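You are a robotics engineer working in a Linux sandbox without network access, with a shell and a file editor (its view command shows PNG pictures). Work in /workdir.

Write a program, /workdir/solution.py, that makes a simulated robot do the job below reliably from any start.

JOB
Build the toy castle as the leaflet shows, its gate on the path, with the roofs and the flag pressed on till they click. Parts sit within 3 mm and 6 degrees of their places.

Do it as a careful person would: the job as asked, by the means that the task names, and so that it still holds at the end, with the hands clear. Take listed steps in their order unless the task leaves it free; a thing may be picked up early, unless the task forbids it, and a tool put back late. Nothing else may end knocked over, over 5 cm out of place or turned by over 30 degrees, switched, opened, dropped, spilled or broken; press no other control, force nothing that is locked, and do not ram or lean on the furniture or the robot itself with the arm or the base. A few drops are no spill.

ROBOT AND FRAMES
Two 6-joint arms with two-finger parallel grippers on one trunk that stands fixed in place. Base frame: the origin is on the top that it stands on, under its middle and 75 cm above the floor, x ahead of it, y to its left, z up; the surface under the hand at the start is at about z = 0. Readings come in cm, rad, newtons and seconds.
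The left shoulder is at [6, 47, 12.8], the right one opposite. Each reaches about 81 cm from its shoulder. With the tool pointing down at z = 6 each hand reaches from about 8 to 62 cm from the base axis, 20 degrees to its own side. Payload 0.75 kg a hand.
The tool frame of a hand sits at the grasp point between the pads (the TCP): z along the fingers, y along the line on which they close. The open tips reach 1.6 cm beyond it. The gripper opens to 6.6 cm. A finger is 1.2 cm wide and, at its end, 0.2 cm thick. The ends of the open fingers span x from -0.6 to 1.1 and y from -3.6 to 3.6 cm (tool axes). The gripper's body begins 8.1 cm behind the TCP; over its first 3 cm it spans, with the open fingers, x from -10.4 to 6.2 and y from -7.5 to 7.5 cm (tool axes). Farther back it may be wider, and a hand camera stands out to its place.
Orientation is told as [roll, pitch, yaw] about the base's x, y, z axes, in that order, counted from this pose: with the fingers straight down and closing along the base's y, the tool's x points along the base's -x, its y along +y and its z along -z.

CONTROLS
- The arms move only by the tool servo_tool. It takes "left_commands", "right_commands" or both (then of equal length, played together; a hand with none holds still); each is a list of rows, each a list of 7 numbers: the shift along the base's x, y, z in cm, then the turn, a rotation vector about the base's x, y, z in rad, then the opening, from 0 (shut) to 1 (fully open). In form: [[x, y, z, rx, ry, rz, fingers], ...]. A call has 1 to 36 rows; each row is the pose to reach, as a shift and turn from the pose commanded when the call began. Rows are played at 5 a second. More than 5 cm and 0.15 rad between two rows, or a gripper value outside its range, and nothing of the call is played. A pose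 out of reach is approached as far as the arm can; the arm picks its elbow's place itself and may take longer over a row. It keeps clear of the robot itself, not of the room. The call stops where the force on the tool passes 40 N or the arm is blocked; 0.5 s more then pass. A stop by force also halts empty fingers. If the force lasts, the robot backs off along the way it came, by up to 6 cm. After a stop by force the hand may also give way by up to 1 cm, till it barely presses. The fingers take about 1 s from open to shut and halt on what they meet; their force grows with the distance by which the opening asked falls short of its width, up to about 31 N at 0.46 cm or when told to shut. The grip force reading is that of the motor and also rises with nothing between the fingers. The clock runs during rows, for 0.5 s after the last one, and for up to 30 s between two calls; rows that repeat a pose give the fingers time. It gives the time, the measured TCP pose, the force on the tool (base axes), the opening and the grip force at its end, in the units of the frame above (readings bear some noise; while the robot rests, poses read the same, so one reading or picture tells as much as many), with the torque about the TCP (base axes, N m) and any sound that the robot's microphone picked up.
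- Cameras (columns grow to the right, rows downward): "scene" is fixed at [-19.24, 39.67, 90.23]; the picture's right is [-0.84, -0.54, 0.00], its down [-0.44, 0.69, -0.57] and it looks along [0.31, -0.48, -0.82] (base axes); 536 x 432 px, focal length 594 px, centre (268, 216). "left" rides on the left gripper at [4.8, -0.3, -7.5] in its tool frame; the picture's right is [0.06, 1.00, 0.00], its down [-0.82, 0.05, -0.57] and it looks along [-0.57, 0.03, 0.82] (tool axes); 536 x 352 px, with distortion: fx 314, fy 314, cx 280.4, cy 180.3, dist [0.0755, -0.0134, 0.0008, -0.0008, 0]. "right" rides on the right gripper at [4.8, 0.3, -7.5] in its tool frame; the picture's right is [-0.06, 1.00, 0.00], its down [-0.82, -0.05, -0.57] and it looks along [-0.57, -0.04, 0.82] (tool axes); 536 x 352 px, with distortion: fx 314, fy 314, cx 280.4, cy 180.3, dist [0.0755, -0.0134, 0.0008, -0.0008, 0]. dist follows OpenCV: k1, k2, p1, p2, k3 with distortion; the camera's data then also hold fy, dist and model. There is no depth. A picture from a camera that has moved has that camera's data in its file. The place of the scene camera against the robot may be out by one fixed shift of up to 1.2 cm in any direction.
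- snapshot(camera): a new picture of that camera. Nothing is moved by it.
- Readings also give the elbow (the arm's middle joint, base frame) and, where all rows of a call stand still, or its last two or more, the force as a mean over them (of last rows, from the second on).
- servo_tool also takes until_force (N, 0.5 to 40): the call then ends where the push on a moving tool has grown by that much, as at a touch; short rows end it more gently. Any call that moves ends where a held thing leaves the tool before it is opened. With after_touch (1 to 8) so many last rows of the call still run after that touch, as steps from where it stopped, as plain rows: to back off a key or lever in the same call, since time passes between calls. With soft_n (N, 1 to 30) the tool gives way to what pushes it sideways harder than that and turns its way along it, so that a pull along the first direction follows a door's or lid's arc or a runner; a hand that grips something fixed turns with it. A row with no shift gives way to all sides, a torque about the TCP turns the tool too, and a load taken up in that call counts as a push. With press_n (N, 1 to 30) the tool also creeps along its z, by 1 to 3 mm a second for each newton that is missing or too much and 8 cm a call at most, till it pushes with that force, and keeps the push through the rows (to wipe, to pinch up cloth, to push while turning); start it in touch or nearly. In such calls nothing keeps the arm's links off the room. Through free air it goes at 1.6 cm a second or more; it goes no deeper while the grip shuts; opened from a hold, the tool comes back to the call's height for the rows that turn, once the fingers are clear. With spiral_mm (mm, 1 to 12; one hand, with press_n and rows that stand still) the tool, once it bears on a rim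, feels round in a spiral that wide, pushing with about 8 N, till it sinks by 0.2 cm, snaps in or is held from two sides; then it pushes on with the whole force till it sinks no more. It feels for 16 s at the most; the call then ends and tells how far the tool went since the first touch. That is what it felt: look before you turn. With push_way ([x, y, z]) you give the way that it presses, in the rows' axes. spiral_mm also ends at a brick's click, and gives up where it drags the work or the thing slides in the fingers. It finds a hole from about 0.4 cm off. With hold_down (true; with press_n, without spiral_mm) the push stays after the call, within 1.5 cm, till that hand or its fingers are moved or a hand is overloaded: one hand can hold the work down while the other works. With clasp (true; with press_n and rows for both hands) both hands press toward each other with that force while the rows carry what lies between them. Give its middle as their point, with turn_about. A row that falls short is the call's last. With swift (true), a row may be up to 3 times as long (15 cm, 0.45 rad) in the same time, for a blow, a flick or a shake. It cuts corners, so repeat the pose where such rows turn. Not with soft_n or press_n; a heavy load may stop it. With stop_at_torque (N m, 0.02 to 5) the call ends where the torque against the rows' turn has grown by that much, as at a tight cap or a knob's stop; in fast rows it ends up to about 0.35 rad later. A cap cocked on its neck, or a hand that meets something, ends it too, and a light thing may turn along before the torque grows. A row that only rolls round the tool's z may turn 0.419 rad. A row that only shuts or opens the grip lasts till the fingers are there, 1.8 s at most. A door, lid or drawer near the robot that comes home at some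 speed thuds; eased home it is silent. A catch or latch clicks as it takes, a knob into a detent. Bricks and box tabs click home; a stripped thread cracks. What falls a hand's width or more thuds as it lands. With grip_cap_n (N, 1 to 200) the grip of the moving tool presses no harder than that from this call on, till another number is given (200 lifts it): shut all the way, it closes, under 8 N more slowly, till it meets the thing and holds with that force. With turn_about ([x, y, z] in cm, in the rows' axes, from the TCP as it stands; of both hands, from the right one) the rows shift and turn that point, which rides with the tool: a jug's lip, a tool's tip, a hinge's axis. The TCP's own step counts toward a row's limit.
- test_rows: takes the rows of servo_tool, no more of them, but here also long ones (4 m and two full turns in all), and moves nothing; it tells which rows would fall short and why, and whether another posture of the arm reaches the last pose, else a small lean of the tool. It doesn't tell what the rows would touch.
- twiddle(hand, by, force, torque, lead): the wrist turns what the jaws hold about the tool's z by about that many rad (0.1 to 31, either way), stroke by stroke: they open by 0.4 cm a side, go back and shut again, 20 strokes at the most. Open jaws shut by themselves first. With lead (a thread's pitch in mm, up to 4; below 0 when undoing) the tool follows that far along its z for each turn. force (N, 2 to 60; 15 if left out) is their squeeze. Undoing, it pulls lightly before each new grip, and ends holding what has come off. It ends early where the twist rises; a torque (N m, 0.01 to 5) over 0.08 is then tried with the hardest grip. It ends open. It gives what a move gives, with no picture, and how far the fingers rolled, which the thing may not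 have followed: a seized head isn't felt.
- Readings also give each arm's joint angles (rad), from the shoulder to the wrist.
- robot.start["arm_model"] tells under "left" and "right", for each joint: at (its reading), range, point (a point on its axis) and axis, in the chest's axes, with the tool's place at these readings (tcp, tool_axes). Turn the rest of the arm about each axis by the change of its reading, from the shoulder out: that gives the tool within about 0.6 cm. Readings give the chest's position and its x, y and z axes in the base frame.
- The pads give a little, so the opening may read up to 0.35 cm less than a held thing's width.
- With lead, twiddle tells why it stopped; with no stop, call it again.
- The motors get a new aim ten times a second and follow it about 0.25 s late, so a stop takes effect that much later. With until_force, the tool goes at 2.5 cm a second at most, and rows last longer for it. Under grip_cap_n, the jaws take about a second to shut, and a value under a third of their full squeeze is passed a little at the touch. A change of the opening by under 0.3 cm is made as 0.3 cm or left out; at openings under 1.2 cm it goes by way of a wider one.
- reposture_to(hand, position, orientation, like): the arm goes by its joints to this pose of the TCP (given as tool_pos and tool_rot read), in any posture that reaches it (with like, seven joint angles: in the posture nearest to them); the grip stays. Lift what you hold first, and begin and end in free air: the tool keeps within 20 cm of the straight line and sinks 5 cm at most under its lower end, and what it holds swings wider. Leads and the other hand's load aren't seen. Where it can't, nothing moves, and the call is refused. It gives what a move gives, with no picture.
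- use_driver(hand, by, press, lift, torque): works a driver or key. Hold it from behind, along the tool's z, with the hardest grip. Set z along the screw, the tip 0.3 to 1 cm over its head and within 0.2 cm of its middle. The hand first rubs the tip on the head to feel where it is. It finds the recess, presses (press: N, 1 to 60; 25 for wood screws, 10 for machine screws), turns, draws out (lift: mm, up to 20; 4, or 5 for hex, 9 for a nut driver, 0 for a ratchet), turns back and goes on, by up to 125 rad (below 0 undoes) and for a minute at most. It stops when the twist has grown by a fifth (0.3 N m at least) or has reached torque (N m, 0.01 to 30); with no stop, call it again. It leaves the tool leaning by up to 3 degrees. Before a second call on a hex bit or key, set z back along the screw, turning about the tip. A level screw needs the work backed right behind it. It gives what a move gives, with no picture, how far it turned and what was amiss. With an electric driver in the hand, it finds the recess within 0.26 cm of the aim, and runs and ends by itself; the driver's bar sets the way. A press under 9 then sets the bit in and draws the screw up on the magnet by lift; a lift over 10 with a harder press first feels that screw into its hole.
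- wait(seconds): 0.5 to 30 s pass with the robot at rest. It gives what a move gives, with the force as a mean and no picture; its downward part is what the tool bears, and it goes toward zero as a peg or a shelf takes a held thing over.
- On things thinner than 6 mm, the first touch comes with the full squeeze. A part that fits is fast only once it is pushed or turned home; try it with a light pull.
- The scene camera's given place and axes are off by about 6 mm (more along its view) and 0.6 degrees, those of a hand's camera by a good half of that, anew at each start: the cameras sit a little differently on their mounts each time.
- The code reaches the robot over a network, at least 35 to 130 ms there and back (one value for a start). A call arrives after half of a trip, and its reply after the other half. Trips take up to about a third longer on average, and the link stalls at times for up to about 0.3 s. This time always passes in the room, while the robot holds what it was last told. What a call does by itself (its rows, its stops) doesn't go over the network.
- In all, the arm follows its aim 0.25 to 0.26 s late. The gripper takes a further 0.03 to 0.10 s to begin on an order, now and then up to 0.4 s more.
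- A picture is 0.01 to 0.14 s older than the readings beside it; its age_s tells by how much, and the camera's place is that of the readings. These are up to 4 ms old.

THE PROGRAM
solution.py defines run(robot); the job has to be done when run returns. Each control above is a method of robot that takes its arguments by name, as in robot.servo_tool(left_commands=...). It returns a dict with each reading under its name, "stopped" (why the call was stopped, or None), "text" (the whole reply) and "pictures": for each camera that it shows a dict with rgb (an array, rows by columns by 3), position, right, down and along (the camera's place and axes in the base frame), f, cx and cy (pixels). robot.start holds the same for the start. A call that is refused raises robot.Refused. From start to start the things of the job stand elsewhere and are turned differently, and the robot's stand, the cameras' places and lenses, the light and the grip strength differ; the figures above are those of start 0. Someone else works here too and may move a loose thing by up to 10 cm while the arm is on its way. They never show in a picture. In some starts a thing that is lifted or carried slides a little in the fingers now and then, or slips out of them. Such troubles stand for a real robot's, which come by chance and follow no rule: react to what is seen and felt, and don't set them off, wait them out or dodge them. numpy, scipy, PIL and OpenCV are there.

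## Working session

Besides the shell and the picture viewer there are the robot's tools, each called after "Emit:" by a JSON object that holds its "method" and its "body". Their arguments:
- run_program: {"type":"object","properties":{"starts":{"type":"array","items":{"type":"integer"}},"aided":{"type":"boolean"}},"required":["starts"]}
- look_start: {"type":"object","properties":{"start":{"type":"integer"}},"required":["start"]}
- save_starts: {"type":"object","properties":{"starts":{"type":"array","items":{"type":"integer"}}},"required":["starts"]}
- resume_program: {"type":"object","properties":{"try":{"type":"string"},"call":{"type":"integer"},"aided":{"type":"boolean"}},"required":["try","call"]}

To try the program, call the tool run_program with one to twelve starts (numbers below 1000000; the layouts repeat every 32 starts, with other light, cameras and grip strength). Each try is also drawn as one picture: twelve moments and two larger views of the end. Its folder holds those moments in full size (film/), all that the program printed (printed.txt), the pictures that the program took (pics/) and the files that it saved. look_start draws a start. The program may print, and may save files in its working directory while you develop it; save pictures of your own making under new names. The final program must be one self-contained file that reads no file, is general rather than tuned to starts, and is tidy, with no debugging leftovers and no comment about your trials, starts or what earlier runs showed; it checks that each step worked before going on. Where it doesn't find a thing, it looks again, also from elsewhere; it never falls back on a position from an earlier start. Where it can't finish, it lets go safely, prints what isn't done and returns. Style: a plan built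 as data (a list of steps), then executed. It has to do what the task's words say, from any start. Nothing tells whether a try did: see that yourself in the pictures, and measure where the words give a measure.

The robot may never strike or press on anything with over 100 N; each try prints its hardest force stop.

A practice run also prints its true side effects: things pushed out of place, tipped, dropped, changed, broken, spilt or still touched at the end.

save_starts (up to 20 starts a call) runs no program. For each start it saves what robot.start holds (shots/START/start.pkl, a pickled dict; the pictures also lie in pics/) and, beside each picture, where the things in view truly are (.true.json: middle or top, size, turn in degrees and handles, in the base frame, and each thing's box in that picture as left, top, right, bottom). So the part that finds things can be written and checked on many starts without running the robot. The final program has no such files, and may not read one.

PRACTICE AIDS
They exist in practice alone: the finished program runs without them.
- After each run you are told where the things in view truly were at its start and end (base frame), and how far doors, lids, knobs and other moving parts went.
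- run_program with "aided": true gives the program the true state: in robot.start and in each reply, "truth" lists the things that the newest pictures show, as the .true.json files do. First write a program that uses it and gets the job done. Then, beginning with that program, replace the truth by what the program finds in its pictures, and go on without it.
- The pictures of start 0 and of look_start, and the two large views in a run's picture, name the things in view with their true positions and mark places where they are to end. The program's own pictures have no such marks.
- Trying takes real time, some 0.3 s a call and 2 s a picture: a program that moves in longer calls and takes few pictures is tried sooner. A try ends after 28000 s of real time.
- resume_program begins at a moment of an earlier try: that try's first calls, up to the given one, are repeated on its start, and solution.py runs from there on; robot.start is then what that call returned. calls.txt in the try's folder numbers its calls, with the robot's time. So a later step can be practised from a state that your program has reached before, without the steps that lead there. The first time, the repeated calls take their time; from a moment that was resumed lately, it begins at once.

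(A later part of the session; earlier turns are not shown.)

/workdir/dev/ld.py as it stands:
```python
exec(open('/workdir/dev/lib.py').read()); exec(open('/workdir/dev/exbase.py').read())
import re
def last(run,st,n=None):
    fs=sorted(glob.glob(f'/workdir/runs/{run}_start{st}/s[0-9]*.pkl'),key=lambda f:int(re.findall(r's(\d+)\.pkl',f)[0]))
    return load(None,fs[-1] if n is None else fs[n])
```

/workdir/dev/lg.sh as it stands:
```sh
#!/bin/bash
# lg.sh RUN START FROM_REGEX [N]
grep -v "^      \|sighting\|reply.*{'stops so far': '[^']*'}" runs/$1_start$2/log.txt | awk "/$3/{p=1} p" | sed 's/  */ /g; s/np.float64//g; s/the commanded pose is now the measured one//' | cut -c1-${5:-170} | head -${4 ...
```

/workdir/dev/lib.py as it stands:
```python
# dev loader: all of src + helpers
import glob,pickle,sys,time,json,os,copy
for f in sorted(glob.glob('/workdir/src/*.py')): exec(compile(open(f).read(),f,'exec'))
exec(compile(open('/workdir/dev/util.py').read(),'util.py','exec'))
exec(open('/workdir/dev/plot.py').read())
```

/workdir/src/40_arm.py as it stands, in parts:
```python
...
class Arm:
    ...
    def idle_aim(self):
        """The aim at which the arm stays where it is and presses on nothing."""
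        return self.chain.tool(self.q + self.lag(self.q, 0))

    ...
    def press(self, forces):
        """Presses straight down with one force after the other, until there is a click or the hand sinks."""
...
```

```bash
cd /workdir
for s in 0 2 4 5 7 25; do echo "#### $s"; dev/lg.sh 021 $s 'SAVED 0' 400 150 | awk '/pressed/{exit} {print}' | grep -v "spot 0.[6-9]\|gripped\|SAVED\|^ put\|sunk -\?0.[01]\|seated .* 0.[6-9][0-9]* 0.[01]\|watch \[0.[6-9][0-9]* *0.[6-9][0-9]* *0.[6-9]"; done
```

```text
#### 0
===== tall tower pick right 3.5 [ -0.6 0.19 9.35 160.73 -5.29 43.07]
 [2] t196 watch [0.32 0.9 0.9 ] [-1.94 0.13 0.69 0.71 9.28 0.55]
Setback: the tall tower and its place are not seen as expected
 note [26. -6.] 0.89 lead inf base [ 26.54 -3.84 -0.02 -0.5 -0.05 168.66] views 2
 note [ 33. -31.] 0.66 lead inf board [ 32.92 -30.6 0.08 0.44 0.18 -86.09] views 2
 blocked at 0.61
 blocked at 0.56
 blocked at 0.69
 blocked at 0.57
 blocked at 0.67
===== left tower pick left 0.8 [ -0.22 -0.39 6.91 -148.44 -85.7 -19.54]
===== right tower pick left 1.0 [ 0.22 0.39 6.91 83.33 -144.33 10.97]
===== left wall pick right 0.7 [ -0.25 0. 4.5 180. 0. 0. ]
===== right wall pick right 0.4 [ -0.25 0. 4.5 180. 0. 0. ]
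===== gate pick right 2.9 [ -0.25 -0.19 5.58 -166. -0. -0. ]
===== portcullis pick right 1.8 [ -0.25 0. 7.6 180. 0. 0. ]
 [53] t715 spot 0.52 0.61 [-0.01 0. -0.05 0.72 0.15 -2.08]
===== left roof pick left 1.3 [ 0.31 0.55 1.88 83.33 -144.33 10.97]
 [59] t784 spot 0.53 0.67 [ 0.02 -0. 0.01 0.02 0.02 -0.02]
#### 2
===== tall tower pick left 1.6 [ 0.09 -0.16 9.62 -139.3 80.43 37.33]
===== left tower pick left 0.3 [ 0.25 -0. 7. 0. 180. 0. ]
===== right tower pick left 2.7 [ 0.09 0.16 7.02 139.3 80.43 -37.33]
===== left wall pick right 0.3 [ -0.25 0. 4.5 180. 0. 0. ]
===== right wall pick right 0.0 [ 0.25 0. 4.5 0. 180. 0. ]
 sunk 1.55 False
 blocked at 1.55
===== gate pick right 0.2 [ 0.03 0. 5.64 0. 165. 0. ]
===== portcullis pick right 1.3 [ -0.25 0. 7.6 180. 0. 0. ]
 [44] t630 seated portcullis 0.64 0.2 [-0.2 -0.06 -0.02 -0.53 0.1 1.43]
===== left roof pick left 1.0 [ 0.13 0.22 1.8 90. -155.88 -0. ]
 [47] t645 spot 0.56 0.69 [-0.01 -0. -0.05 -0.04 -0.14 -0.01]
#### 4
===== tall tower pick left 1.1 [ -0.02 0.03 9.64 -148.44 85.7 19.54]
===== left tower pick left 1.5 [ -0.02 -0.03 7.04 148.44 85.7 -19.54]
===== right tower pick left 1.9 [ 0.62 -0. 6.77 -0. -150. -0. ]
===== left wall pick right 0.6 [ -0.25 0. 4.5 180. 0. 0. ]
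===== right wall pick right 0.2 [ -0.25 0. 4.5 180. 0. 0. ]
===== gate pick right 1.4 [ -0.45 0. 5.51 178.46 0. 23.49]
===== portcullis pick right 2.9 [ 0.5 0. 7.5 -0. -165. -0. ]
 [42] t626 seated portcullis 0.58 0.16 [-0.14 -0.15 0.07 -1.36 0.26 -0.14]
===== left roof pick left 1.9 [ 0.31 -0.55 1.88 -83.33 -144.33 -10.97]
 [45] t636 spot 0.57 0.69 [ 0.03 -0. 0.03 0.14 0.04 -0.06]
 reply left 674.9 {'heard': 'snap'}
#### 5
===== tall tower pick left 0.9 [ 0.18 -0. 9.62 -173.87 0. 46.59]
===== left tower pick left 0.8 [ -0.02 0.03 7.04 -148.44 85.7 19.54]
===== right tower pick left 0.9 [ -0.22 0.39 6.91 148.44 -85.7 19.54]
===== left wall pick right 0.0 [ -0.25 0. 4.5 180. 0. 0. ]
 sunk 1.92 False
 blocked at 1.92
 handover 6.5 [ 4.22 0.18 2.65 -52.38 -90.73 90.73] [ 32.64 17.69 18.04 35.89 -11.16 73.97]
 [25] t414 spot 0.52 0.64 [ 0.25 -0.13 -0.11 0.88 -0.18 -0.2 ]
 handover 3.0 [ -0.25 0. 4.5 180. 0. 0. ] [ 30.4 15.87 19.06 73.23 -30.77 64.76]
 sunk 0.2 False
===== right wall pick right 0.5 [ -0.25 0. 4.5 180. 0. 0. ]
===== gate pick right 2.3 [ -0.04 -0.1 5.63 -171.57 1.38 22.59]
===== portcullis pick right 2.1 [ -0.25 0. 7.6 180. 0. 0. ]
 [47] t680 spot 0.5 0.58 [-0.13 -0.3 -0.01 -3.64 0.18 4.41]
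 [50] t729 seated portcullis 0.61 0.22 [ 0.22 -0.15 0.13 -1.04 -0.91 -0.9 ]
===== left roof pick left 1.2 [ 0.05 -0.08 1.82 -148.44 85.7 19.54]
 reply left 754.1 {'stops so far': '1, the hardest at 40 N', 'stopped in row 1 (left hand)': 'the force on the tool passed its limit at 40 N (the read
Setback: the grip on the dark roof failed
 note [26. -5.] 0.68 lead inf base [ 27.06 -3.71 0.03 -0.13 -0.81 148.05] views 2
 note [28. 30.] 0.75 lead inf dark roof [28.13 30.32 -0.05 -0.19 -0.09 -4.94] views 3
===== left roof pick left 1.3 [ 0.07 0.13 2.01 148.44 85.7 -19.54]
 [56] t799 watch [0.42 0.69 0.66] [ 0.4 -0.19 -0.26 -2.41 -1.65 0.12]
 blocked at 0.82
 [58] t819 watch [0.45 0.7 0.63] [ 0.05 -0.13 -0.05 -0.94 -0.86 0.1 ]
 blocked at 0.77
 [60] t840 watch [0.41 0.68 0.63] [ 0.14 -0.02 0.01 -0.53 -0.92 -0.95]
 blocked at 0.79
 [62] t857 watch [0.4 0.7 0.64] [-0.04 -0. 0.01 -0.53 -0.43 -0.79]
 blocked at 1.03
 [64] t881 watch [0.49 0.65 0.64] [ 0.01 0.07 -0.18 -0.3 -0.21 0.4 ]
 blocked at 0.6
Setback: the left roof does not go in
Looking from elsewhere: no free way for the right arm
Looking from elsewhere: no free way for the right arm
 note [26. -5.] 0.73 lead inf base [ 26.61 -3.73 -0.04 1.52 -1.73 147.5 ] views 2
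#### 7
===== tall tower pick left 1.2 [ 0.22 0.39 9.51 83.33 -144.33 10.97]
===== left tower pick left 0.2 [ -0.03 0. 7.04 -178.46 0. 23.49]
===== right tower pick left 0.0 [ -0.25 0. 7. 180. -0. 0. ]
===== left wall pick right 0.3 [ -0.25 0. 4.5 180. 0. 0. ]
===== right wall pick right 5.3 [ -1.25 0. 4.41 -0. -165. -0. ]
 sunk 0.28 False
===== gate pick right 0.5 [ 0.45 0. 5.51 -0. -165. -0. ]
===== portcullis pick right 3.4 [ 0.5 0. 7.5 -0. -165. -0. ]
 [36] t520 spot 0.55 0.68 [-0.06 0.23 0.17 0.5 0.01 7.1 ]
 sunk 0.25 False
 [40] t564 seated portcullis 0.6 0.22 [ 0.1 -0.1 0.16 0.49 -0.49 -0.82]
===== left roof pick left 1.1 [ 0.09 -0. 1.82 -178.46 0. 23.49]
 sunk 0.2 False
#### 25
===== tall tower pick left 1.8 [ 0.62 -0. 9.37 -0. -150. -0. ]
===== left tower pick left 1.5 [ 0.31 -0.53 6.77 -76.37 -132.27 -20.46]
===== right tower pick left 0.3 [ -0.45 0. 6.91 178.46 -0. 23.49]
===== left wall pick right 0.3 [ -0.25 0. 4.5 180. 0. 0. ]
===== right wall pick right 1.1 [ -0.25 0. 4.5 180. 0. 0. ]
===== gate pick right 0.0 [ -0.25 0. 5.6 180. 0. 0. ]
===== portcullis pick right 1.4 [ -0.25 0. 7.6 180. 0. 0. ]
 [37] t578 spot 0.39 0.37 [-0.03 -0.21 0. -0.63 0.12 -0.85]
Setback: the portcullis is not where it was
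 note [22. -5.] 0.80 lead inf base [ 23.78 -4.49 -0.04 0.43 -0.42 116.24] views 2
 note [ 31. -35.] 0.84 lead inf board [ 31.18 -35.07 0.08 -0.5 -0.47 -84.37] views 2
 note [ 36. -41.] 0.76 lead inf portcullis [ 35.8 -41.07 0.84 -1.85 0.69 -83.98] views 3
===== portcullis pick right 1.5 [ 0.25 0. 7.6 0. 180. 0. ]
===== left roof pick left 2.0 [ 0.27 0.46 1.92 139.3 80.43 -37.33]
 reply left 699.0 {'heard': 'snap'}
===== right roof pick left 0.7 [ -0.58 0. 1.69 178.46 -0. 23.49]
 [50] t713 spot 0.53 0.66 [-0. 0.19 -0.01 -0.31 0.21 0.19]
 [51] t716 spot 0.5 0.65 [ 0.06 0.1 0.04 0.18 -0.19 0.1 ]
 reply left 756.3 {'heard': 'snap'}
```

```bash
cd /workdir && wc -l src/*.py && cat src/00_head.py src/40_arm.py
```

```text
    21 src/00_head.py
   239 src/10_geometry.py
   143 src/20_shapes.py
    73 src/30_chain.py
    55 src/35_body.py
   195 src/40_arm.py
    33 src/45_colour.py
   280 src/50_view.py
    43 src/55_calibration.py
   218 src/60_room.py
    99 src/65_parts.py
    52 src/70_plan.py
   179 src/75_choice.py
   361 src/78_finder.py
   380 src/80_builder.py
    40 src/90_run.py
  2411 total
"""Builds the toy castle of the leaflet with a two-armed robot.

Lengths are in cm and angles in rad. A pose is a 4 x 4 matrix.
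"""
import itertools
from contextlib import suppress
from dataclasses import dataclass, field
from functools import cached_property

import cv2
import numpy as np
from scipy.linalg import block_diag
from scipy.optimize import least_squares
from scipy.sparse.csgraph import dijkstra
from scipy.spatial import ConvexHull, cKDTree
from scipy.spatial.transform import Rotation

cv2.setNumThreads(1)
PI = np.pi
DEG = PI / 180
X, Y, Z = np.eye(3)


# ---------------------------------------------------------------- an arm

TOOL_DOWN = np.diag([-1.0, 1.0, -1.0])
WIDEST = 6.6


class Trouble(Exception):
    """A step did not go as planned."""


class Arm:
    """Moves one arm and knows where its hand truly is."""

    def __init__(self, robot, side):
        self.robot, self.side = robot, side
        self.chain = Chain(robot.start, side)
        self.offsets = np.zeros(6)
        self.opening, self.held, self.white = 1.0, None, None
        self.clicked, self.free_push, self.halt, self.held_width = False, None, None, 0.0
        self.lags = []  #DEV
        self.note(robot.start)
        self.mount = inv(self.chain.tool(self.q)) @ camera_pose(robot.start["pictures"][side])
        self.eye, self.lens = self.mount, Lens(robot.start["pictures"][side])
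        self.aim = self.idle_aim()

    # -- where it is

    def note(self, reply):
        """Takes in the readings of a reply."""
        self.reply = reply
        self.width = reply[f"{self.side}_width"]
        self.clicked = self.clicked or any(sound in str(reply.get("heard")) for sound in ("snap", "click"))
        if extra(reply): print("   reply", self.side, reply["time"], extra(reply))  #DEV
        turn = Rotation.from_euler("xyz", reply[f"{self.side}_tool_rot"]).as_matrix() @ TOOL_DOWN
        read = frame(reply[f"{self.side}_tool_pos"], *turn.T)
        q = np.delete(reply[f"{self.side}_joint angles"], 2) * self.chain.signs
        weights = np.array([0.1] * 3 + [1.0] * 3)
        rows = np.vstack([self.chain.jacobian(q) * weights[:, None], np.eye(6)])
        off = np.r_[twist(inv(self.chain.tool(q)) @ read) * weights, np.zeros(6)]
        self.stand(q + np.linalg.lstsq(rows, off, rcond=None)[0])

    def stand(self, q):
        self.q, self.hand = q, Node(self.tool(q))
        if self.held:
            self.held.parent = self.hand

    def tool(self, q):
        return self.chain.tool(q + self.offsets)

    def joints(self, T):
        return self.chain.joints(T) - self.offsets

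    def solids(self, q=None):
        """The arm's solids with their poses, as it stands or at these joint angles."""
        shoulder, elbow, wrist, _, tool = self.chain.links((self.q if q is None else q) + self.offsets)
        return [(TURRET, shoulder), (UPPER_ARM, elbow), (FOREARM, wrist)] + [
            (solid, tool @ T) for solid, T in gripper(self.width)]

    def push(self):
        """The upward force on the tool that would explain the shoulder's torque, friction included."""
        shoulder = self.chain.links(self.q)[0]
        lever = self.chain.tool(self.q)[:3, 3] - shoulder[:3, 3]
        torque = cross(lever, self.reply[f"{self.side}_wrist_force"]) + 100 * np.array(self.reply[f"{self.side}_moment"])
        return torque @ shoulder[:3, 1] / (cross(lever, Z) @ shoulder[:3, 1])

    # -- moving

    def lag(self, q, way):
        """How far the command has to lead each joint against weight and friction when it goes that way."""
        shoulder, elbow, wrist, _, tool = self.chain.links(q)
        weight = apply(tool, (-1, 0, -11))
        lever = [cross(weight - T[:3, 3], (0, 0, -1)) @ T[:3, axis] for T, axis in (
            (shoulder, 2), (shoulder, 1), (elbow, 1), (wrist, 2), (wrist, 1), (tool, 2))]
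        friction = np.array([3.2, 8 + 0.2 * abs(lever[1]), 7.5, 2.0, 2.5, 3.3])
        return (friction * way - np.array([0, 0.52, 0.12, 1.0, 0.4, 0]) * lever) / 1000

    def idle_aim(self):
        """The aim at which the arm stays where it is and presses on nothing."""
        return self.chain.tool(self.q + self.lag(self.q, 0))

    def send(self, aims, **options):
        """Plays these commanded poses; tells whether all of them were played."""
        for first in range(0, len(aims), 36):
            part = aims[first:first + 36]
            rows = [[*(T[:3, 3] - self.aim[:3, 3]), *rotvec(T[:3, :3] @ self.aim[:3, :3].T), self.opening]
                    for T in part]
            self.note(self.robot.servo_tool(**{f"{self.side}_commands": np.round(rows, 5).tolist()}, **options))
            self.aim = part[-1]
            self.halt = self.reply["stopped"] or next((key for key in self.reply if "out of reach" in key), None)
            if self.halt:
                self.aim = self.idle_aim()
                return False
        return True

    def expect(self, done):
        if not done:
            raise Trouble(f"the {self.side} arm was stopped: {self.halt}")

    def follow(self, path, stride=4.0, rest=1, **options):
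        """Goes through these joint angles, by at most so many cm a row."""
        aims, at, last, self.free_push = [], self.q, self.chain.joints(self.aim), None
        if not np.abs(last - at).max() < 0.3:
            last = at
        for q in path:
            ahead = q + self.lag(q, np.clip((q - at) / 0.0015, -1, 1))
            for count in itertools.count(1):
                poses = self.chain.tool(np.linspace(last, ahead, count + 1))
                steps = np.array([gap(A, B) for A, B in zip([(aims or [self.aim])[-1], *poses[1:]], poses[1:])])
                if (steps.max(0) < (stride, 0.14)).all() or count > 80:
                    break
            aims, at, last = aims + list(poses[1:]), q, ahead
        was = self.q  #DEV
        done = self.send(aims + aims[-1:] * rest, **options)
        self.lags.append((was, np.array(path), ahead, self.q, done, self.reply["time"], bool(self.held)))  #DEV
        return done

    def line(self, T, spacing=2.0):
        """The joint angles along the straight way from where the tool is to this pose."""
        here = self.hand.pose
        turn, shift = rotvec(inv(here) @ T), T[:3, 3] - here[:3, 3]
        count = 1 + int(max(np.linalg.norm(shift) / spacing, np.linalg.norm(turn) / 0.1))
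        return self.joints(np.array([shifted(here @ pose(turn=turn * k / count), shift * k / count)
                                     for k in range(1, count + 1)]))

    def slide(self, T, stride=1.5):
        path = self.line(T)
        if self.chain.room(path).min() < -0.04:
            raise Trouble("the way is out of reach")
        self.expect(self.follow(path, stride))

    def steer(self, T, point, step, way=-Z, askew=0.011):
        """Moves the aim a step that way, and sideways by as much as this point of the tool is beside its path.

        The path leads to its place at the pose T. The tool is turned only if it stands more askew than told.
        """
        here = self.hand.pose
        turn = rotvec(T[:3, :3] @ here[:3, :3].T)
        aim = pose(turn=0.7 * np.clip(turn, -0.05, 0.05) * (np.linalg.norm(turn) > askew)) @ self.aim
        off = apply(T, point) - apply(here, point)
        off = np.clip(off - (off @ way) * way, -0.5, 0.5) + step * way
        self.expect(self.send([shifted(aim, apply(self.aim, point) + off - apply(aim, point))]))

    def short_of(self, T, point, way=-Z):
        """How far this point of the tool still has to go that way to its place at the pose, and how far aside it is."""
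        off = apply(T, point) - apply(self.hand.pose, point)
        return off @ way, np.linalg.norm(off - (off @ way) * way)

    def advance(self, T, point, stride, way=-Z, within=np.inf, firm=8.0):
        """Goes step by step that way to a pose while this point of the tool is kept on its path.

        It lingers while the point is farther aside than within. It tells whether it got there;
        it ends early where the hand has stopped and pushes so firmly.
        """
        behind, lingered = 0.0, 0
        for _ in range(150):
            left, aside = self.short_of(T, point, way)
            pressing = behind > 1.3 + firm / 15 or (behind > 0.35 and self.push() > max(self.free_push or 0, 3) + firm)
            lingered = lingered + 1 if aside > within and lingered < 3 and (behind < 0.3 or pressing or left < 0.06) else 0
            if (left < 0.06 or pressing) and not lingered:
                break
            step = 0.02 if lingered else min(stride, max(0.6 * left, 0.1 + behind / 3)) + min(behind / 4, 0.1)
            self.steer(T, point, step, way, 0.025 if within < 0.15 else 0.011)
            gone = left - self.short_of(T, point, way)[0]
            behind = max(0.0, behind + step - gone)
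            if gone > 0.06 and self.push() < (np.inf if self.free_push is None else self.free_push + 3):
                self.free_push = max(self.push(), self.free_push or 0)
            TRACE(self, T, point, behind)  #DEV
        return left < 0.06

    def press(self, forces):
        """Presses straight down with one force after the other, until there is a click or the hand sinks."""
        top = self.hand.pose[2, 3]
        for force in forces:
            if not self.clicked and self.hand.pose[2, 3] > top - 0.7:
                self.send([self.aim] * 8, press_n=force, push_way=[0, 0, -1])
                print("   pressed", force, self.hand.pose[:3, 3], round(self.push(), 1), self.width, self.clicked)  #DEV
                self.aim = self.idle_aim()
        return self.clicked

    def lost_hold(self):
        return self.held is not None and self.width < max(0.5 * self.held_width, self.held_width - 1.0)

    def jaws(self, width):
        self.opening = float(np.clip(width / WIDEST, 0, 1))
        self.send([self.aim] * 3)

    def look(self, screens):
        """A new picture of the hand's camera."""
        picture = self.robot.snapshot(camera=self.side)["pictures"][self.side]
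        q = self.chain.joints(camera_pose(picture) @ inv(self.mount))
        if np.abs(q - self.q).max() < 0.05:
            self.stand(q)
        return View(picture, self, screens + self.solids()[:2])
```

```bash
cd /workdir && cat src/80_builder.py src/90_run.py
```

```text
# ---------------------------------------------------------------- building

PLACES = {"base": np.eye(4), **{step.name: step.place for step in PLAN}}
LOOKOUTS = ((4, 10), (3, 12), (2, 8), (4, 14), (0, 10), (0, 14), (0, 7), (0, BACK))
PRESSES = (16, 20, 24, 28)
SEEN = 0.4


def in_grip(part):
    """How well a part's pose in the fingers is known."""
    return trust((0.3, 0.06, 0.3), (0.025, 0.1, 0.025), part.local)


def edge_share(views, some, things):
    """The share of some things' edges that the views show where they are thought to be."""
    hits, count = sum(view.agreement(thing, things) for view in views for thing in some)
    return hits / (count + 10)


def refind(views, thing, things, poses, shifts, weigh):
    """Lays a thing on its edges, from where it is thought to be or from where its colour suits best."""
    found = seek(views, thing.shape, poses, shifts, [other for other in things if other is not thing], 0.06)
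    tries = []
    for bonus, T in [(8, thing.pose)] + [(0, T) for _, T in found[:2]]:
        thing.put(T, thing.parent)
        fit([(view, thing) for view in views], {thing: weigh(thing)}, things, WIDE_FIT[1:])
        tries.append((bonus + sum(view.agreement(thing, things) for view in views) @ (1.0, -0.6), thing.local))
    thing.local = max(tries, key=lambda entry: entry[0])[1]


def follow_slip(views, part, things):
    """Finds a held part anew if it has slid or turned between the fingers."""
    hand = part.parent.pose
    poses = [turned_about(part.pose, apply(hand, PAD + Z), angle * hand[:3, 1]) for angle in np.arange(-7, 8) * 0.08]
    refind(views, part, things, poses, lattice(1.6, 0.12) @ hand[:3, [0, 2, 1]].T, in_grip)


class Builder:
    """Takes the parts and sets them in."""

    def __init__(self, finder):
        self.finder, self.room = finder, finder.room
        self.built, self.fast = {"base": self.room.base}, []
        self.failed_grips, self.scene = [], self.room.base.pose[:3, 3]

    def seat(self, step):
        """Where a part has to go, as the parts that take it in stand now."""
        nominal = self.room.base.pose @ step.place
        spots = np.array([spot + height * Z for _, spot, height in step.guides])
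        found = np.array([apply(inv(nominal) @ self.built[name].pose @ inv(PLACES[name]) @ step.place, spot)
                          for (name, _, _), spot in zip(step.guides, spots)])
        a, b = (points[:, :2] - points[:, :2].mean(axis=0) for points in (spots, found))
        turn = placed(yaw=np.arctan2((a[:, 0] * b[:, 1] - a[:, 1] * b[:, 0]).sum(), (a * b).sum() + 1e-6))
        return nominal @ shifted(turn, (found - apply(turn, spots)).mean(axis=0) * (1, 1, 0))

    # -- taking

    def spot(self, arm, part, views, reach):
        """Finds a part, and the things next to it, as they stand to this arm's hand."""
        room, giver, before = self.room, self.room.other(arm), part.pose
        views.insert(0, room.look(arm))
        if giver.held is part:
            (_, T), = seek(views[:1], part.shape, [before], lattice(reach, 0.12) @ views[0].camera.pose[:3, :3].T, [], 0.06)
            giver.hand.local = T @ inv(before) @ giver.hand.local
            loose = {giver.hand: trust(0.4, 0.02)}
            fit([(views[0], part)], loose, room.things, WIDE_FIT[1:4])
            follow_slip([views[0], views[-1]], part, room.things)
            fit([(views[0], part), (views[-1], part)], {**loose, part: in_grip(part)}, room.things)
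        else:
            for thing in room.things:
                near = thing.shape.bulk.distance(apply(inv(thing.pose), before[None, :3, 3]))[0] < 9 and reach > 1
                if thing is part.parent or near and thing.parent is None and thing.kind not in (LEAFLET, part.kind):
                    refind(views[:1], thing, room.things, [thing.pose], lattice(reach, 0.2),
                           lambda one: resting(one, 0.2, 0.1, 0.005))
            tilt = 0.05 if part.kind is FLAG else 0.02
            refind(views[:1], part, room.things, [part.pose], lattice(reach, 0.12), lambda one: resting(one, 0.3, 0.2, tilt))
        found = edge_share(views[:1], [part], room.things)
        SHOW("spot", views[:1], [part], room, round(found, 2), round(merit(views[:1], part, room.things), 2), six(inv(before) @ part.pose))  #DEV
        if found < SEEN or part.parent is None and merit(views[:1], part, room.things) < FAIR:
            part.put(before, part.parent)
            raise Trouble(f"the {part.kind.name} is not where it was")

    def face(self, arm, part, tool):
        """Goes to where the hand has a part in view, some way back from its grip."""
        room = self.room
        if arm.opening < 1:
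            arm.jaws(WIDEST)
        poses = np.array([part.pose @ tool @ pose((aside, 0, -back)) for aside, back in LOOKOUTS])
        obstacles = room.obstacles(arm, alone=not room.other(arm).held)
        for margin in (MARGIN, 0.3):
            q, good = room.usable(arm, poses, obstacles, margin)
            if good.any():
                return room.travel(arm, q[good][0])
        raise Trouble(f"no way to look at the {part.kind.name}")

    def grip(self, arm, part, k, tool):
        """Closes in on a part, looking twice on the way, and shuts the fingers on it."""
        grips, giver = part.kind.grips, self.room.other(arm)
        askew = gap(tool, grips.tools[k])[1] > 0.01
        self.face(arm, part, tool)
        views = [self.room.look(giver)] if giver.held is part else []
        self.spot(arm, part, views, 1.5)
        if part.parent is None and part.kind in (TALL_TOWER, SHORT_TOWER):
            before = part.local
            turn_right(views, part, self.room.things)
            if gap(before, part.local)[1] > 0.1:
                raise Trouble(f"the {part.kind.name} is turned otherwise than it seemed")
        way_out = backed(part.pose @ tool, BACK + 0.5)
        try:
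            arm.slide(shifted(backed(part.pose @ tool, BACK), 0.3 * Z), 3.0)
            arm.slide(shifted(backed(part.pose @ tool, 3.0), 0.3 * Z))
            self.spot(arm, part, views, 0.8)
            there = part.pose @ tool
            arm.jaws(min(grips.spans[k] + 2 * askew, WIDEST))
            arm.advance(shifted(there, 0.3 * Z), grips.spots[k], 0.6, there[:3, 2], within=0.2)
            arm.advance(there, grips.spots[k], 0.2, within=0.1, firm=5)
            off = inv(there) @ arm.hand.pose
            if np.linalg.norm(off[:3, 3]) > 0.7:
                raise Trouble(f"the fingers do not get round the {part.kind.name}")
            arm.jaws(0.0)
            print("   gripped", arm.width, grips.widths[k], six(off), arm.reply[arm.side + "_grasp_force"])  #DEV
            if not max(grips.widths[k] - 0.4, 0.06) < arm.width < grips.widths[k] + 0.3:
                raise Trouble(f"the grip on the {part.kind.name} failed")
        except Trouble:
            arm.jaws(max(grips.spans[k], arm.width + 0.5))
            arm.slide(way_out)
            raise
        arm.held, arm.held_width = part, arm.width
        part.parent, part.local = arm.hand, inv(grips.tools[k] @ pose(off[:3, 3] * (1, 0, 1)))

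    def check_hold(self, arm):
        if arm.lost_hold():
            raise Trouble(f"the {arm.held.kind.name} slipped out of the fingers")

    def take(self, steps):
        """Picks up the part for that one of these steps which is easiest."""
        room, best = self.room, (np.inf,)
        for step, part in ((step, part) for step in steps for part in room.all_of(step.kind)):
            if best[0] > 5 and part not in self.built.values():
                shunned = [(arm, k) for kind, arm, k in self.failed_grips if kind is part.kind]
                best = min(best, (*Choice(room, part, step, self.seat(step)).pick(shunned), step, part), key=lambda entry: entry[0])
        if best[0] == np.inf:
            raise Trouble(f"there is no part for the {steps[0].name}, or no grip leads to its place")
        cost, arm, k, tool, step, part = best
        print("=====", step.name, "pick", arm.side, round(cost, 1), six(tool))  #DEV
        self.scene = part.pose[:3, 3]
        room.park(room.other(arm))
        try:
            self.grip(arm, part, k, tool)
        except Trouble:
            self.failed_grips.append((part.kind, arm, k))
            room.forget(part)
            raise
        self.lift(arm)
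        return arm, step

    def lift(self, arm):
        """Lifts the held part straight up, by 3 cm or until it is free of what is round it."""
        heights = np.arange(3, 13.0)
        poses = np.array([shifted(arm.held.pose, height * Z) for height in heights])
        free = clearance([(arm.held.shape.cloud, poses)], self.room.obstacles(arm, alone=True), 0.6) >= 0.6
        arm.slide(shifted(arm.hand.pose, heights[free.argmax()] * Z))
        self.check_hold(arm)

    def pass_on(self, giver, k, T):
        """Hands the part over to the other hand."""
        room, taker, part = self.room, self.room.other(giver), giver.held
        room.travel(giver, giver.joints(T @ inv(part.local)))
        self.check_hold(giver)
        self.grip(taker, part, k, part.kind.grips.tools[k])
        self.let_go(giver)
        self.check_hold(taker)
        return taker

    def let_go(self, arm):
        arm.held = None
        arm.send([arm.idle_aim()])
        arm.jaws(arm.width + 1.3)
        arm.slide(backed(arm.hand.pose, BACK))

    def put_down(self, arm):
        """Lays the held part on a free spot of the table."""
        room, part = self.room, arm.held
        T = resting_place(room, arm, part)
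        if T is None:
            raise Trouble(f"there is no place to lay the {part.kind.name} down")
        self.scene, tool = T[:3, 3], T @ inv(part.local)
        room.travel(arm, arm.joints(shifted(tool, 3 * Z)))
        self.check_hold(arm)
        arm.advance(shifted(tool, -1.5 * Z), PAD, 0.4, firm=4)
        part.put(T)
        self.let_go(arm)

    # -- setting in

    def lookout(self, arm, step):
        """Takes the other hand to where it sees best how the held part stands to its guides."""
        room, part, other = self.room, arm.held, self.room.other(arm)
        guides = [self.built[name] for name, _, _ in step.guides]
        spots = [apply(self.seat(step), spot + height * Z) for _, spot, height in step.guides]
        known = {**{guide: trust(0.05, 0.01) for guide in guides}, part: 16 * in_grip(part), room.base: trust(0.08, 0.002)}
        rows = np.vstack([(motion(part, point, list(known)) - motion(guide, point, list(known))) * [[1], [1], [0.3]]
                          for guide, point in zip(guides, spots)])
        if other.opening < 1:
            other.jaws(WIDEST)
        for near, far, lean in ((16, 27, 1.2), (20, 38, 1.4), (25, 50, 1.5)):
            poses = room.gazes(other, np.mean(spots, axis=0), near, far, lean, 900)
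            for q in room.best_gazes(other, poses, list(known), known, rows)[:3]:
                path = room.route(other, q)
                if path is not None and other.follow(path):
                    return
        raise Trouble("no place to watch from")

    def watch(self, arm, step):
        """Finds, with both cameras, how the held part stands to the parts that take it in."""
        room, part, castle = self.room, arm.held, list(self.built.values())
        guides = [guide for guide in {self.built[name] for name, _, _ in step.guides} if guide is not room.base]
        views = [room.look(room.other(arm)), room.look(arm)]
        before = inv(self.seat(step)) @ part.pose  #DEV
        loose = {room.base: trust(0.3, 0.008), views[0].hand: trust(0.3, 0.01)}
        fit(list(itertools.product(views, castle)), loose, room.things, WIDE_FIT)
        follow_slip(views, part, room.things)
        loose.update({guide: trust((0.06, 0.06, 0.03), (0.004, 0.004, 0.03)) for guide in guides})
        fit(list(itertools.product(views, castle + [part])), {**loose, part: in_grip(part)}, room.things)
        shares = [edge_share(views, some, room.things) for some in ([part], castle, guides or castle)]
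        SHOW("watch", views, [part] + castle, room, np.round(shares, 2), six(inv(self.seat(step)) @ part.pose @ inv(before)))  #DEV
        if min(shares) < SEEN:
            raise Trouble(f"the {step.name} and its place are not seen as expected")

    def set_in(self, arm, step, twin, short):
        """Lowers the held part into its place; short tells how far it is to slide down by itself.

        Tells whether it did so; it does not if the part has slid far in the fingers.
        """
        room, part, planned = self.room, arm.held, arm.held.local
        rims = sorted({height for _, _, height in step.guides}, reverse=True)

        def tool_at(height):
            return shifted(self.seat(step) @ twin, height * Z) @ inv(part.local)

        def spot_at(rim):
            spots = [spot for _, spot, height in step.guides if height == rim]
            return apply(part.local @ inv(twin), np.mean(spots, axis=0))

        def height():
            return arm.short_of(tool_at(0), spot_at(rims[-1]))[0]

        def enter(rim):
            arm.advance(tool_at(rim + 0.6), spot_at(rim), 0.5)
            return arm.advance(tool_at(max(rim - 0.45, 0.45)), spot_at(rim), 0.12, within=0.06, firm=10)

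        def sink():
            arm.advance(tool_at(short + 0.3), spot_at(rims[-1]), 0.6)
            if not short:
                arm.advance(tool_at(-1.5), spot_at(rims[-1]), 0.2, firm=6)
            print("   sunk", round(height() - short, 2), arm.clicked)  #DEV
            return height() < short + 0.45

        self.scene, arm.clicked = self.seat(step)[:3, 3], False
        room.travel(arm, arm.joints(tool_at(rims[0] + 2.6)))
        for attempt in range(5):
            self.check_hold(arm)
            if attempt % 2 == 0:
                self.lookout(arm, step)
            self.watch(arm, step)
            if np.any(np.greater(gap(inv(planned), inv(part.local)), (0.6, 0.12))):
                return False
            arm.slide(tool_at(rims[0] + 1.2))
            if all(enter(rim) for rim in rims) and sink() or arm.clicked:
                break
            print("   blocked at", round(height(), 2))  #DEV
            self.check_hold(arm)
            arm.send([arm.idle_aim()])
            arm.slide(shifted(arm.hand.pose, (rims[0] + 1.8 - height()) * Z))
        else:
            raise Trouble(f"the {step.name} does not go in")
        self.check_hold(arm)
        self.built[step.name], arm.held = part, None
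        grip = tool_at(0)
        part.put(self.seat(step), room.base)
        if step.clicks and (arm.press(PRESSES) or part.kind is not FLAG and self.press_slopes(arm, grip)):
            self.fast.append(step.name)
        self.let_go(arm)
        self.inspect([step], [room.look(room.other(arm)), room.look(arm)])
        return True

    def press_slopes(self, arm, grip):
        """Presses a roof home with the fingertips on two of its slopes, starting from the grip on its rim."""
        arm.send([arm.idle_aim()])
        arm.jaws(WIDEST)
        arm.slide(shifted(grip, 3.2 * Z))
        arm.jaws(3.4)
        arm.advance(grip, PAD + TIP * Z, 0.2, within=0.1, firm=5)
        clicked = arm.press(PRESSES[1:] + (30, 30))
        arm.slide(shifted(arm.hand.pose, 0.5 * Z))
        return clicked

    def misplaced(self, steps, views):
        """Measures how the parts of these steps sit, and gives the steps whose parts are out of place."""
        room, pairs = self.room, list(itertools.product(views, self.built.values()))
        hands = {view.hand: trust(0.3, 0.01) for view in views}
        parts, wrong = [self.built[step.name] for step in steps], []
        fit(pairs, hands, room.things, WIDE_FIT)
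        fit(pairs, {**hands, **{part: trust(0.3, 0.05) for part in parts}}, room.things, WIDE_FIT[1:])
        for step, part in zip(steps, parts):
            middle = pose(part.shape.solid.middle)
            shift, turn = gap(step.place @ middle, part.local @ middle)
            SHOW("seated", views if len(steps) == 1 else views[:0], [part, room.base], room, step.name, round(edge_share(views, [part], room.things), 2), round(shift, 2), six(inv(step.place) @ part.local))  #DEV
            if shift > 0.28 or turn > 5 * DEG or edge_share(views, [part], room.things) < SEEN:
                wrong.append(step)
        return wrong

    def inspect(self, steps, views=()):
        """Checks the parts of these steps; one that is out of place or has not clicked is to be set in again."""
        room, wrong = self.room, self.misplaced(steps, views) if views else steps
        if wrong:
            points = np.array([apply(self.seat(step), step.kind.shape.solid.middle) for step in wrong])
            views = self.finder.look_round(points)
            wrong = self.misplaced(wrong, views) if views else []
        for step in steps:
            if step.name not in self.fast and (step.clicks or step in wrong):
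                part = self.built.pop(step.name)
                if step in wrong and edge_share(views, [part], room.things) < SEEN:
                    room.forget(part)
                raise Trouble(f"the {step.name} does not sit right")

    def bring(self, arm, step):
        """Brings the held part to its place, by way of the other hand or of the table if that is easier."""
        part = arm.held
        for _ in range(5):
            grip, seat = inv(part.local), self.seat(step)
            (cost,), (way,) = puts(self.room, arm, part, step, seat, grip[None], np.array([arm.width]))
            if cost > HANDOVER_COST + 2:
                choice = Choice(self.room, part, step, seat)
                further, k, T = choice.pass_on(arm, grip, arm.width, False)
                if min(cost, further) == np.inf:
                    further, k, T = choice.pass_on(arm, grip, arm.width, True)
                if further < cost:
                    print("  handover", round(further, 1), six(part.kind.grips.tools[k]), six(T))  #DEV
                    arm = self.pass_on(arm, k, T)
                    continue
            print("  put", round(cost, 1), way and way[1])  #DEV
            if way is None:
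                break
            if self.set_in(arm, step, *way):
                return
        self.put_down(arm)
        raise Trouble(f"the {step.name} has to be gripped anew")

    def go_on(self):
        """Does one more step of the leaflet, or checks the whole castle; tells whether it is finished."""
        steps = [step for step in PLAN if step.name not in self.built]
        steps = [step for step in steps if step.number == steps[0].number]
        holders = [arm for arm in self.room.arms if arm.held]
        if holders:
            self.bring(holders[0], next(step for step in steps if step.kind is holders[0].held.kind))
        elif steps:
            self.bring(*self.take(steps))
        else:
            self.inspect(PLAN)
        return not steps

    def recover(self, afresh):
        """Takes the hands up and looks at what has happened; afresh, a held part is laid down first."""
        room = self.room
        for arm in room.arms:
            if arm.held:
                arm.jaws(0.0)
            if arm.lost_hold():
                self.scene = arm.hand.pose[:3, 3]
                room.forget(arm.held)
                arm.held = None
            with suppress(Trouble):
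                if arm.held:
                    self.put_down(arm) if afresh else self.lift(arm)
                else:
                    arm.jaws(WIDEST)
        self.finder.review(self.scene)


def attempt(robot, action, *arguments):
    """Gives what the action gives, or None if it runs into trouble."""
    try:
        return action(*arguments)
    except (Trouble, robot.Refused) as trouble:
        print("Setback:", trouble)
        return None


def build(robot, builder):
    """Works through the plan; after each setback it looks again and goes on from what it finds."""
    setbacks, most_built = 0, 0
    while setbacks < 9:
        KEEP(builder)  #DEV
        finished = attempt(robot, builder.go_on)
        if finished:
            return
        if len(builder.built) > most_built:
            setbacks, most_built = 0, len(builder.built)
        if finished is None:
            setbacks += 1
            attempt(robot, builder.recover, setbacks % 4 == 0)


def run(robot):
    room = Room(robot)
    finder, built = Finder(room), {}
    if attempt(robot, finder.survey) or attempt(robot, finder.survey):
        builder = Builder(finder)
        build(robot, builder)
        built = builder.built
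        for arm in room.arms:
            if arm.held:
                attempt(robot, builder.put_down, arm)
    for arm in room.arms:
        attempt(robot, room.park, arm)
    missing = [step.name for step in PLAN if step.name not in built]
    print("Not done: " + ", ".join(missing) if missing else "The castle is built.")
```

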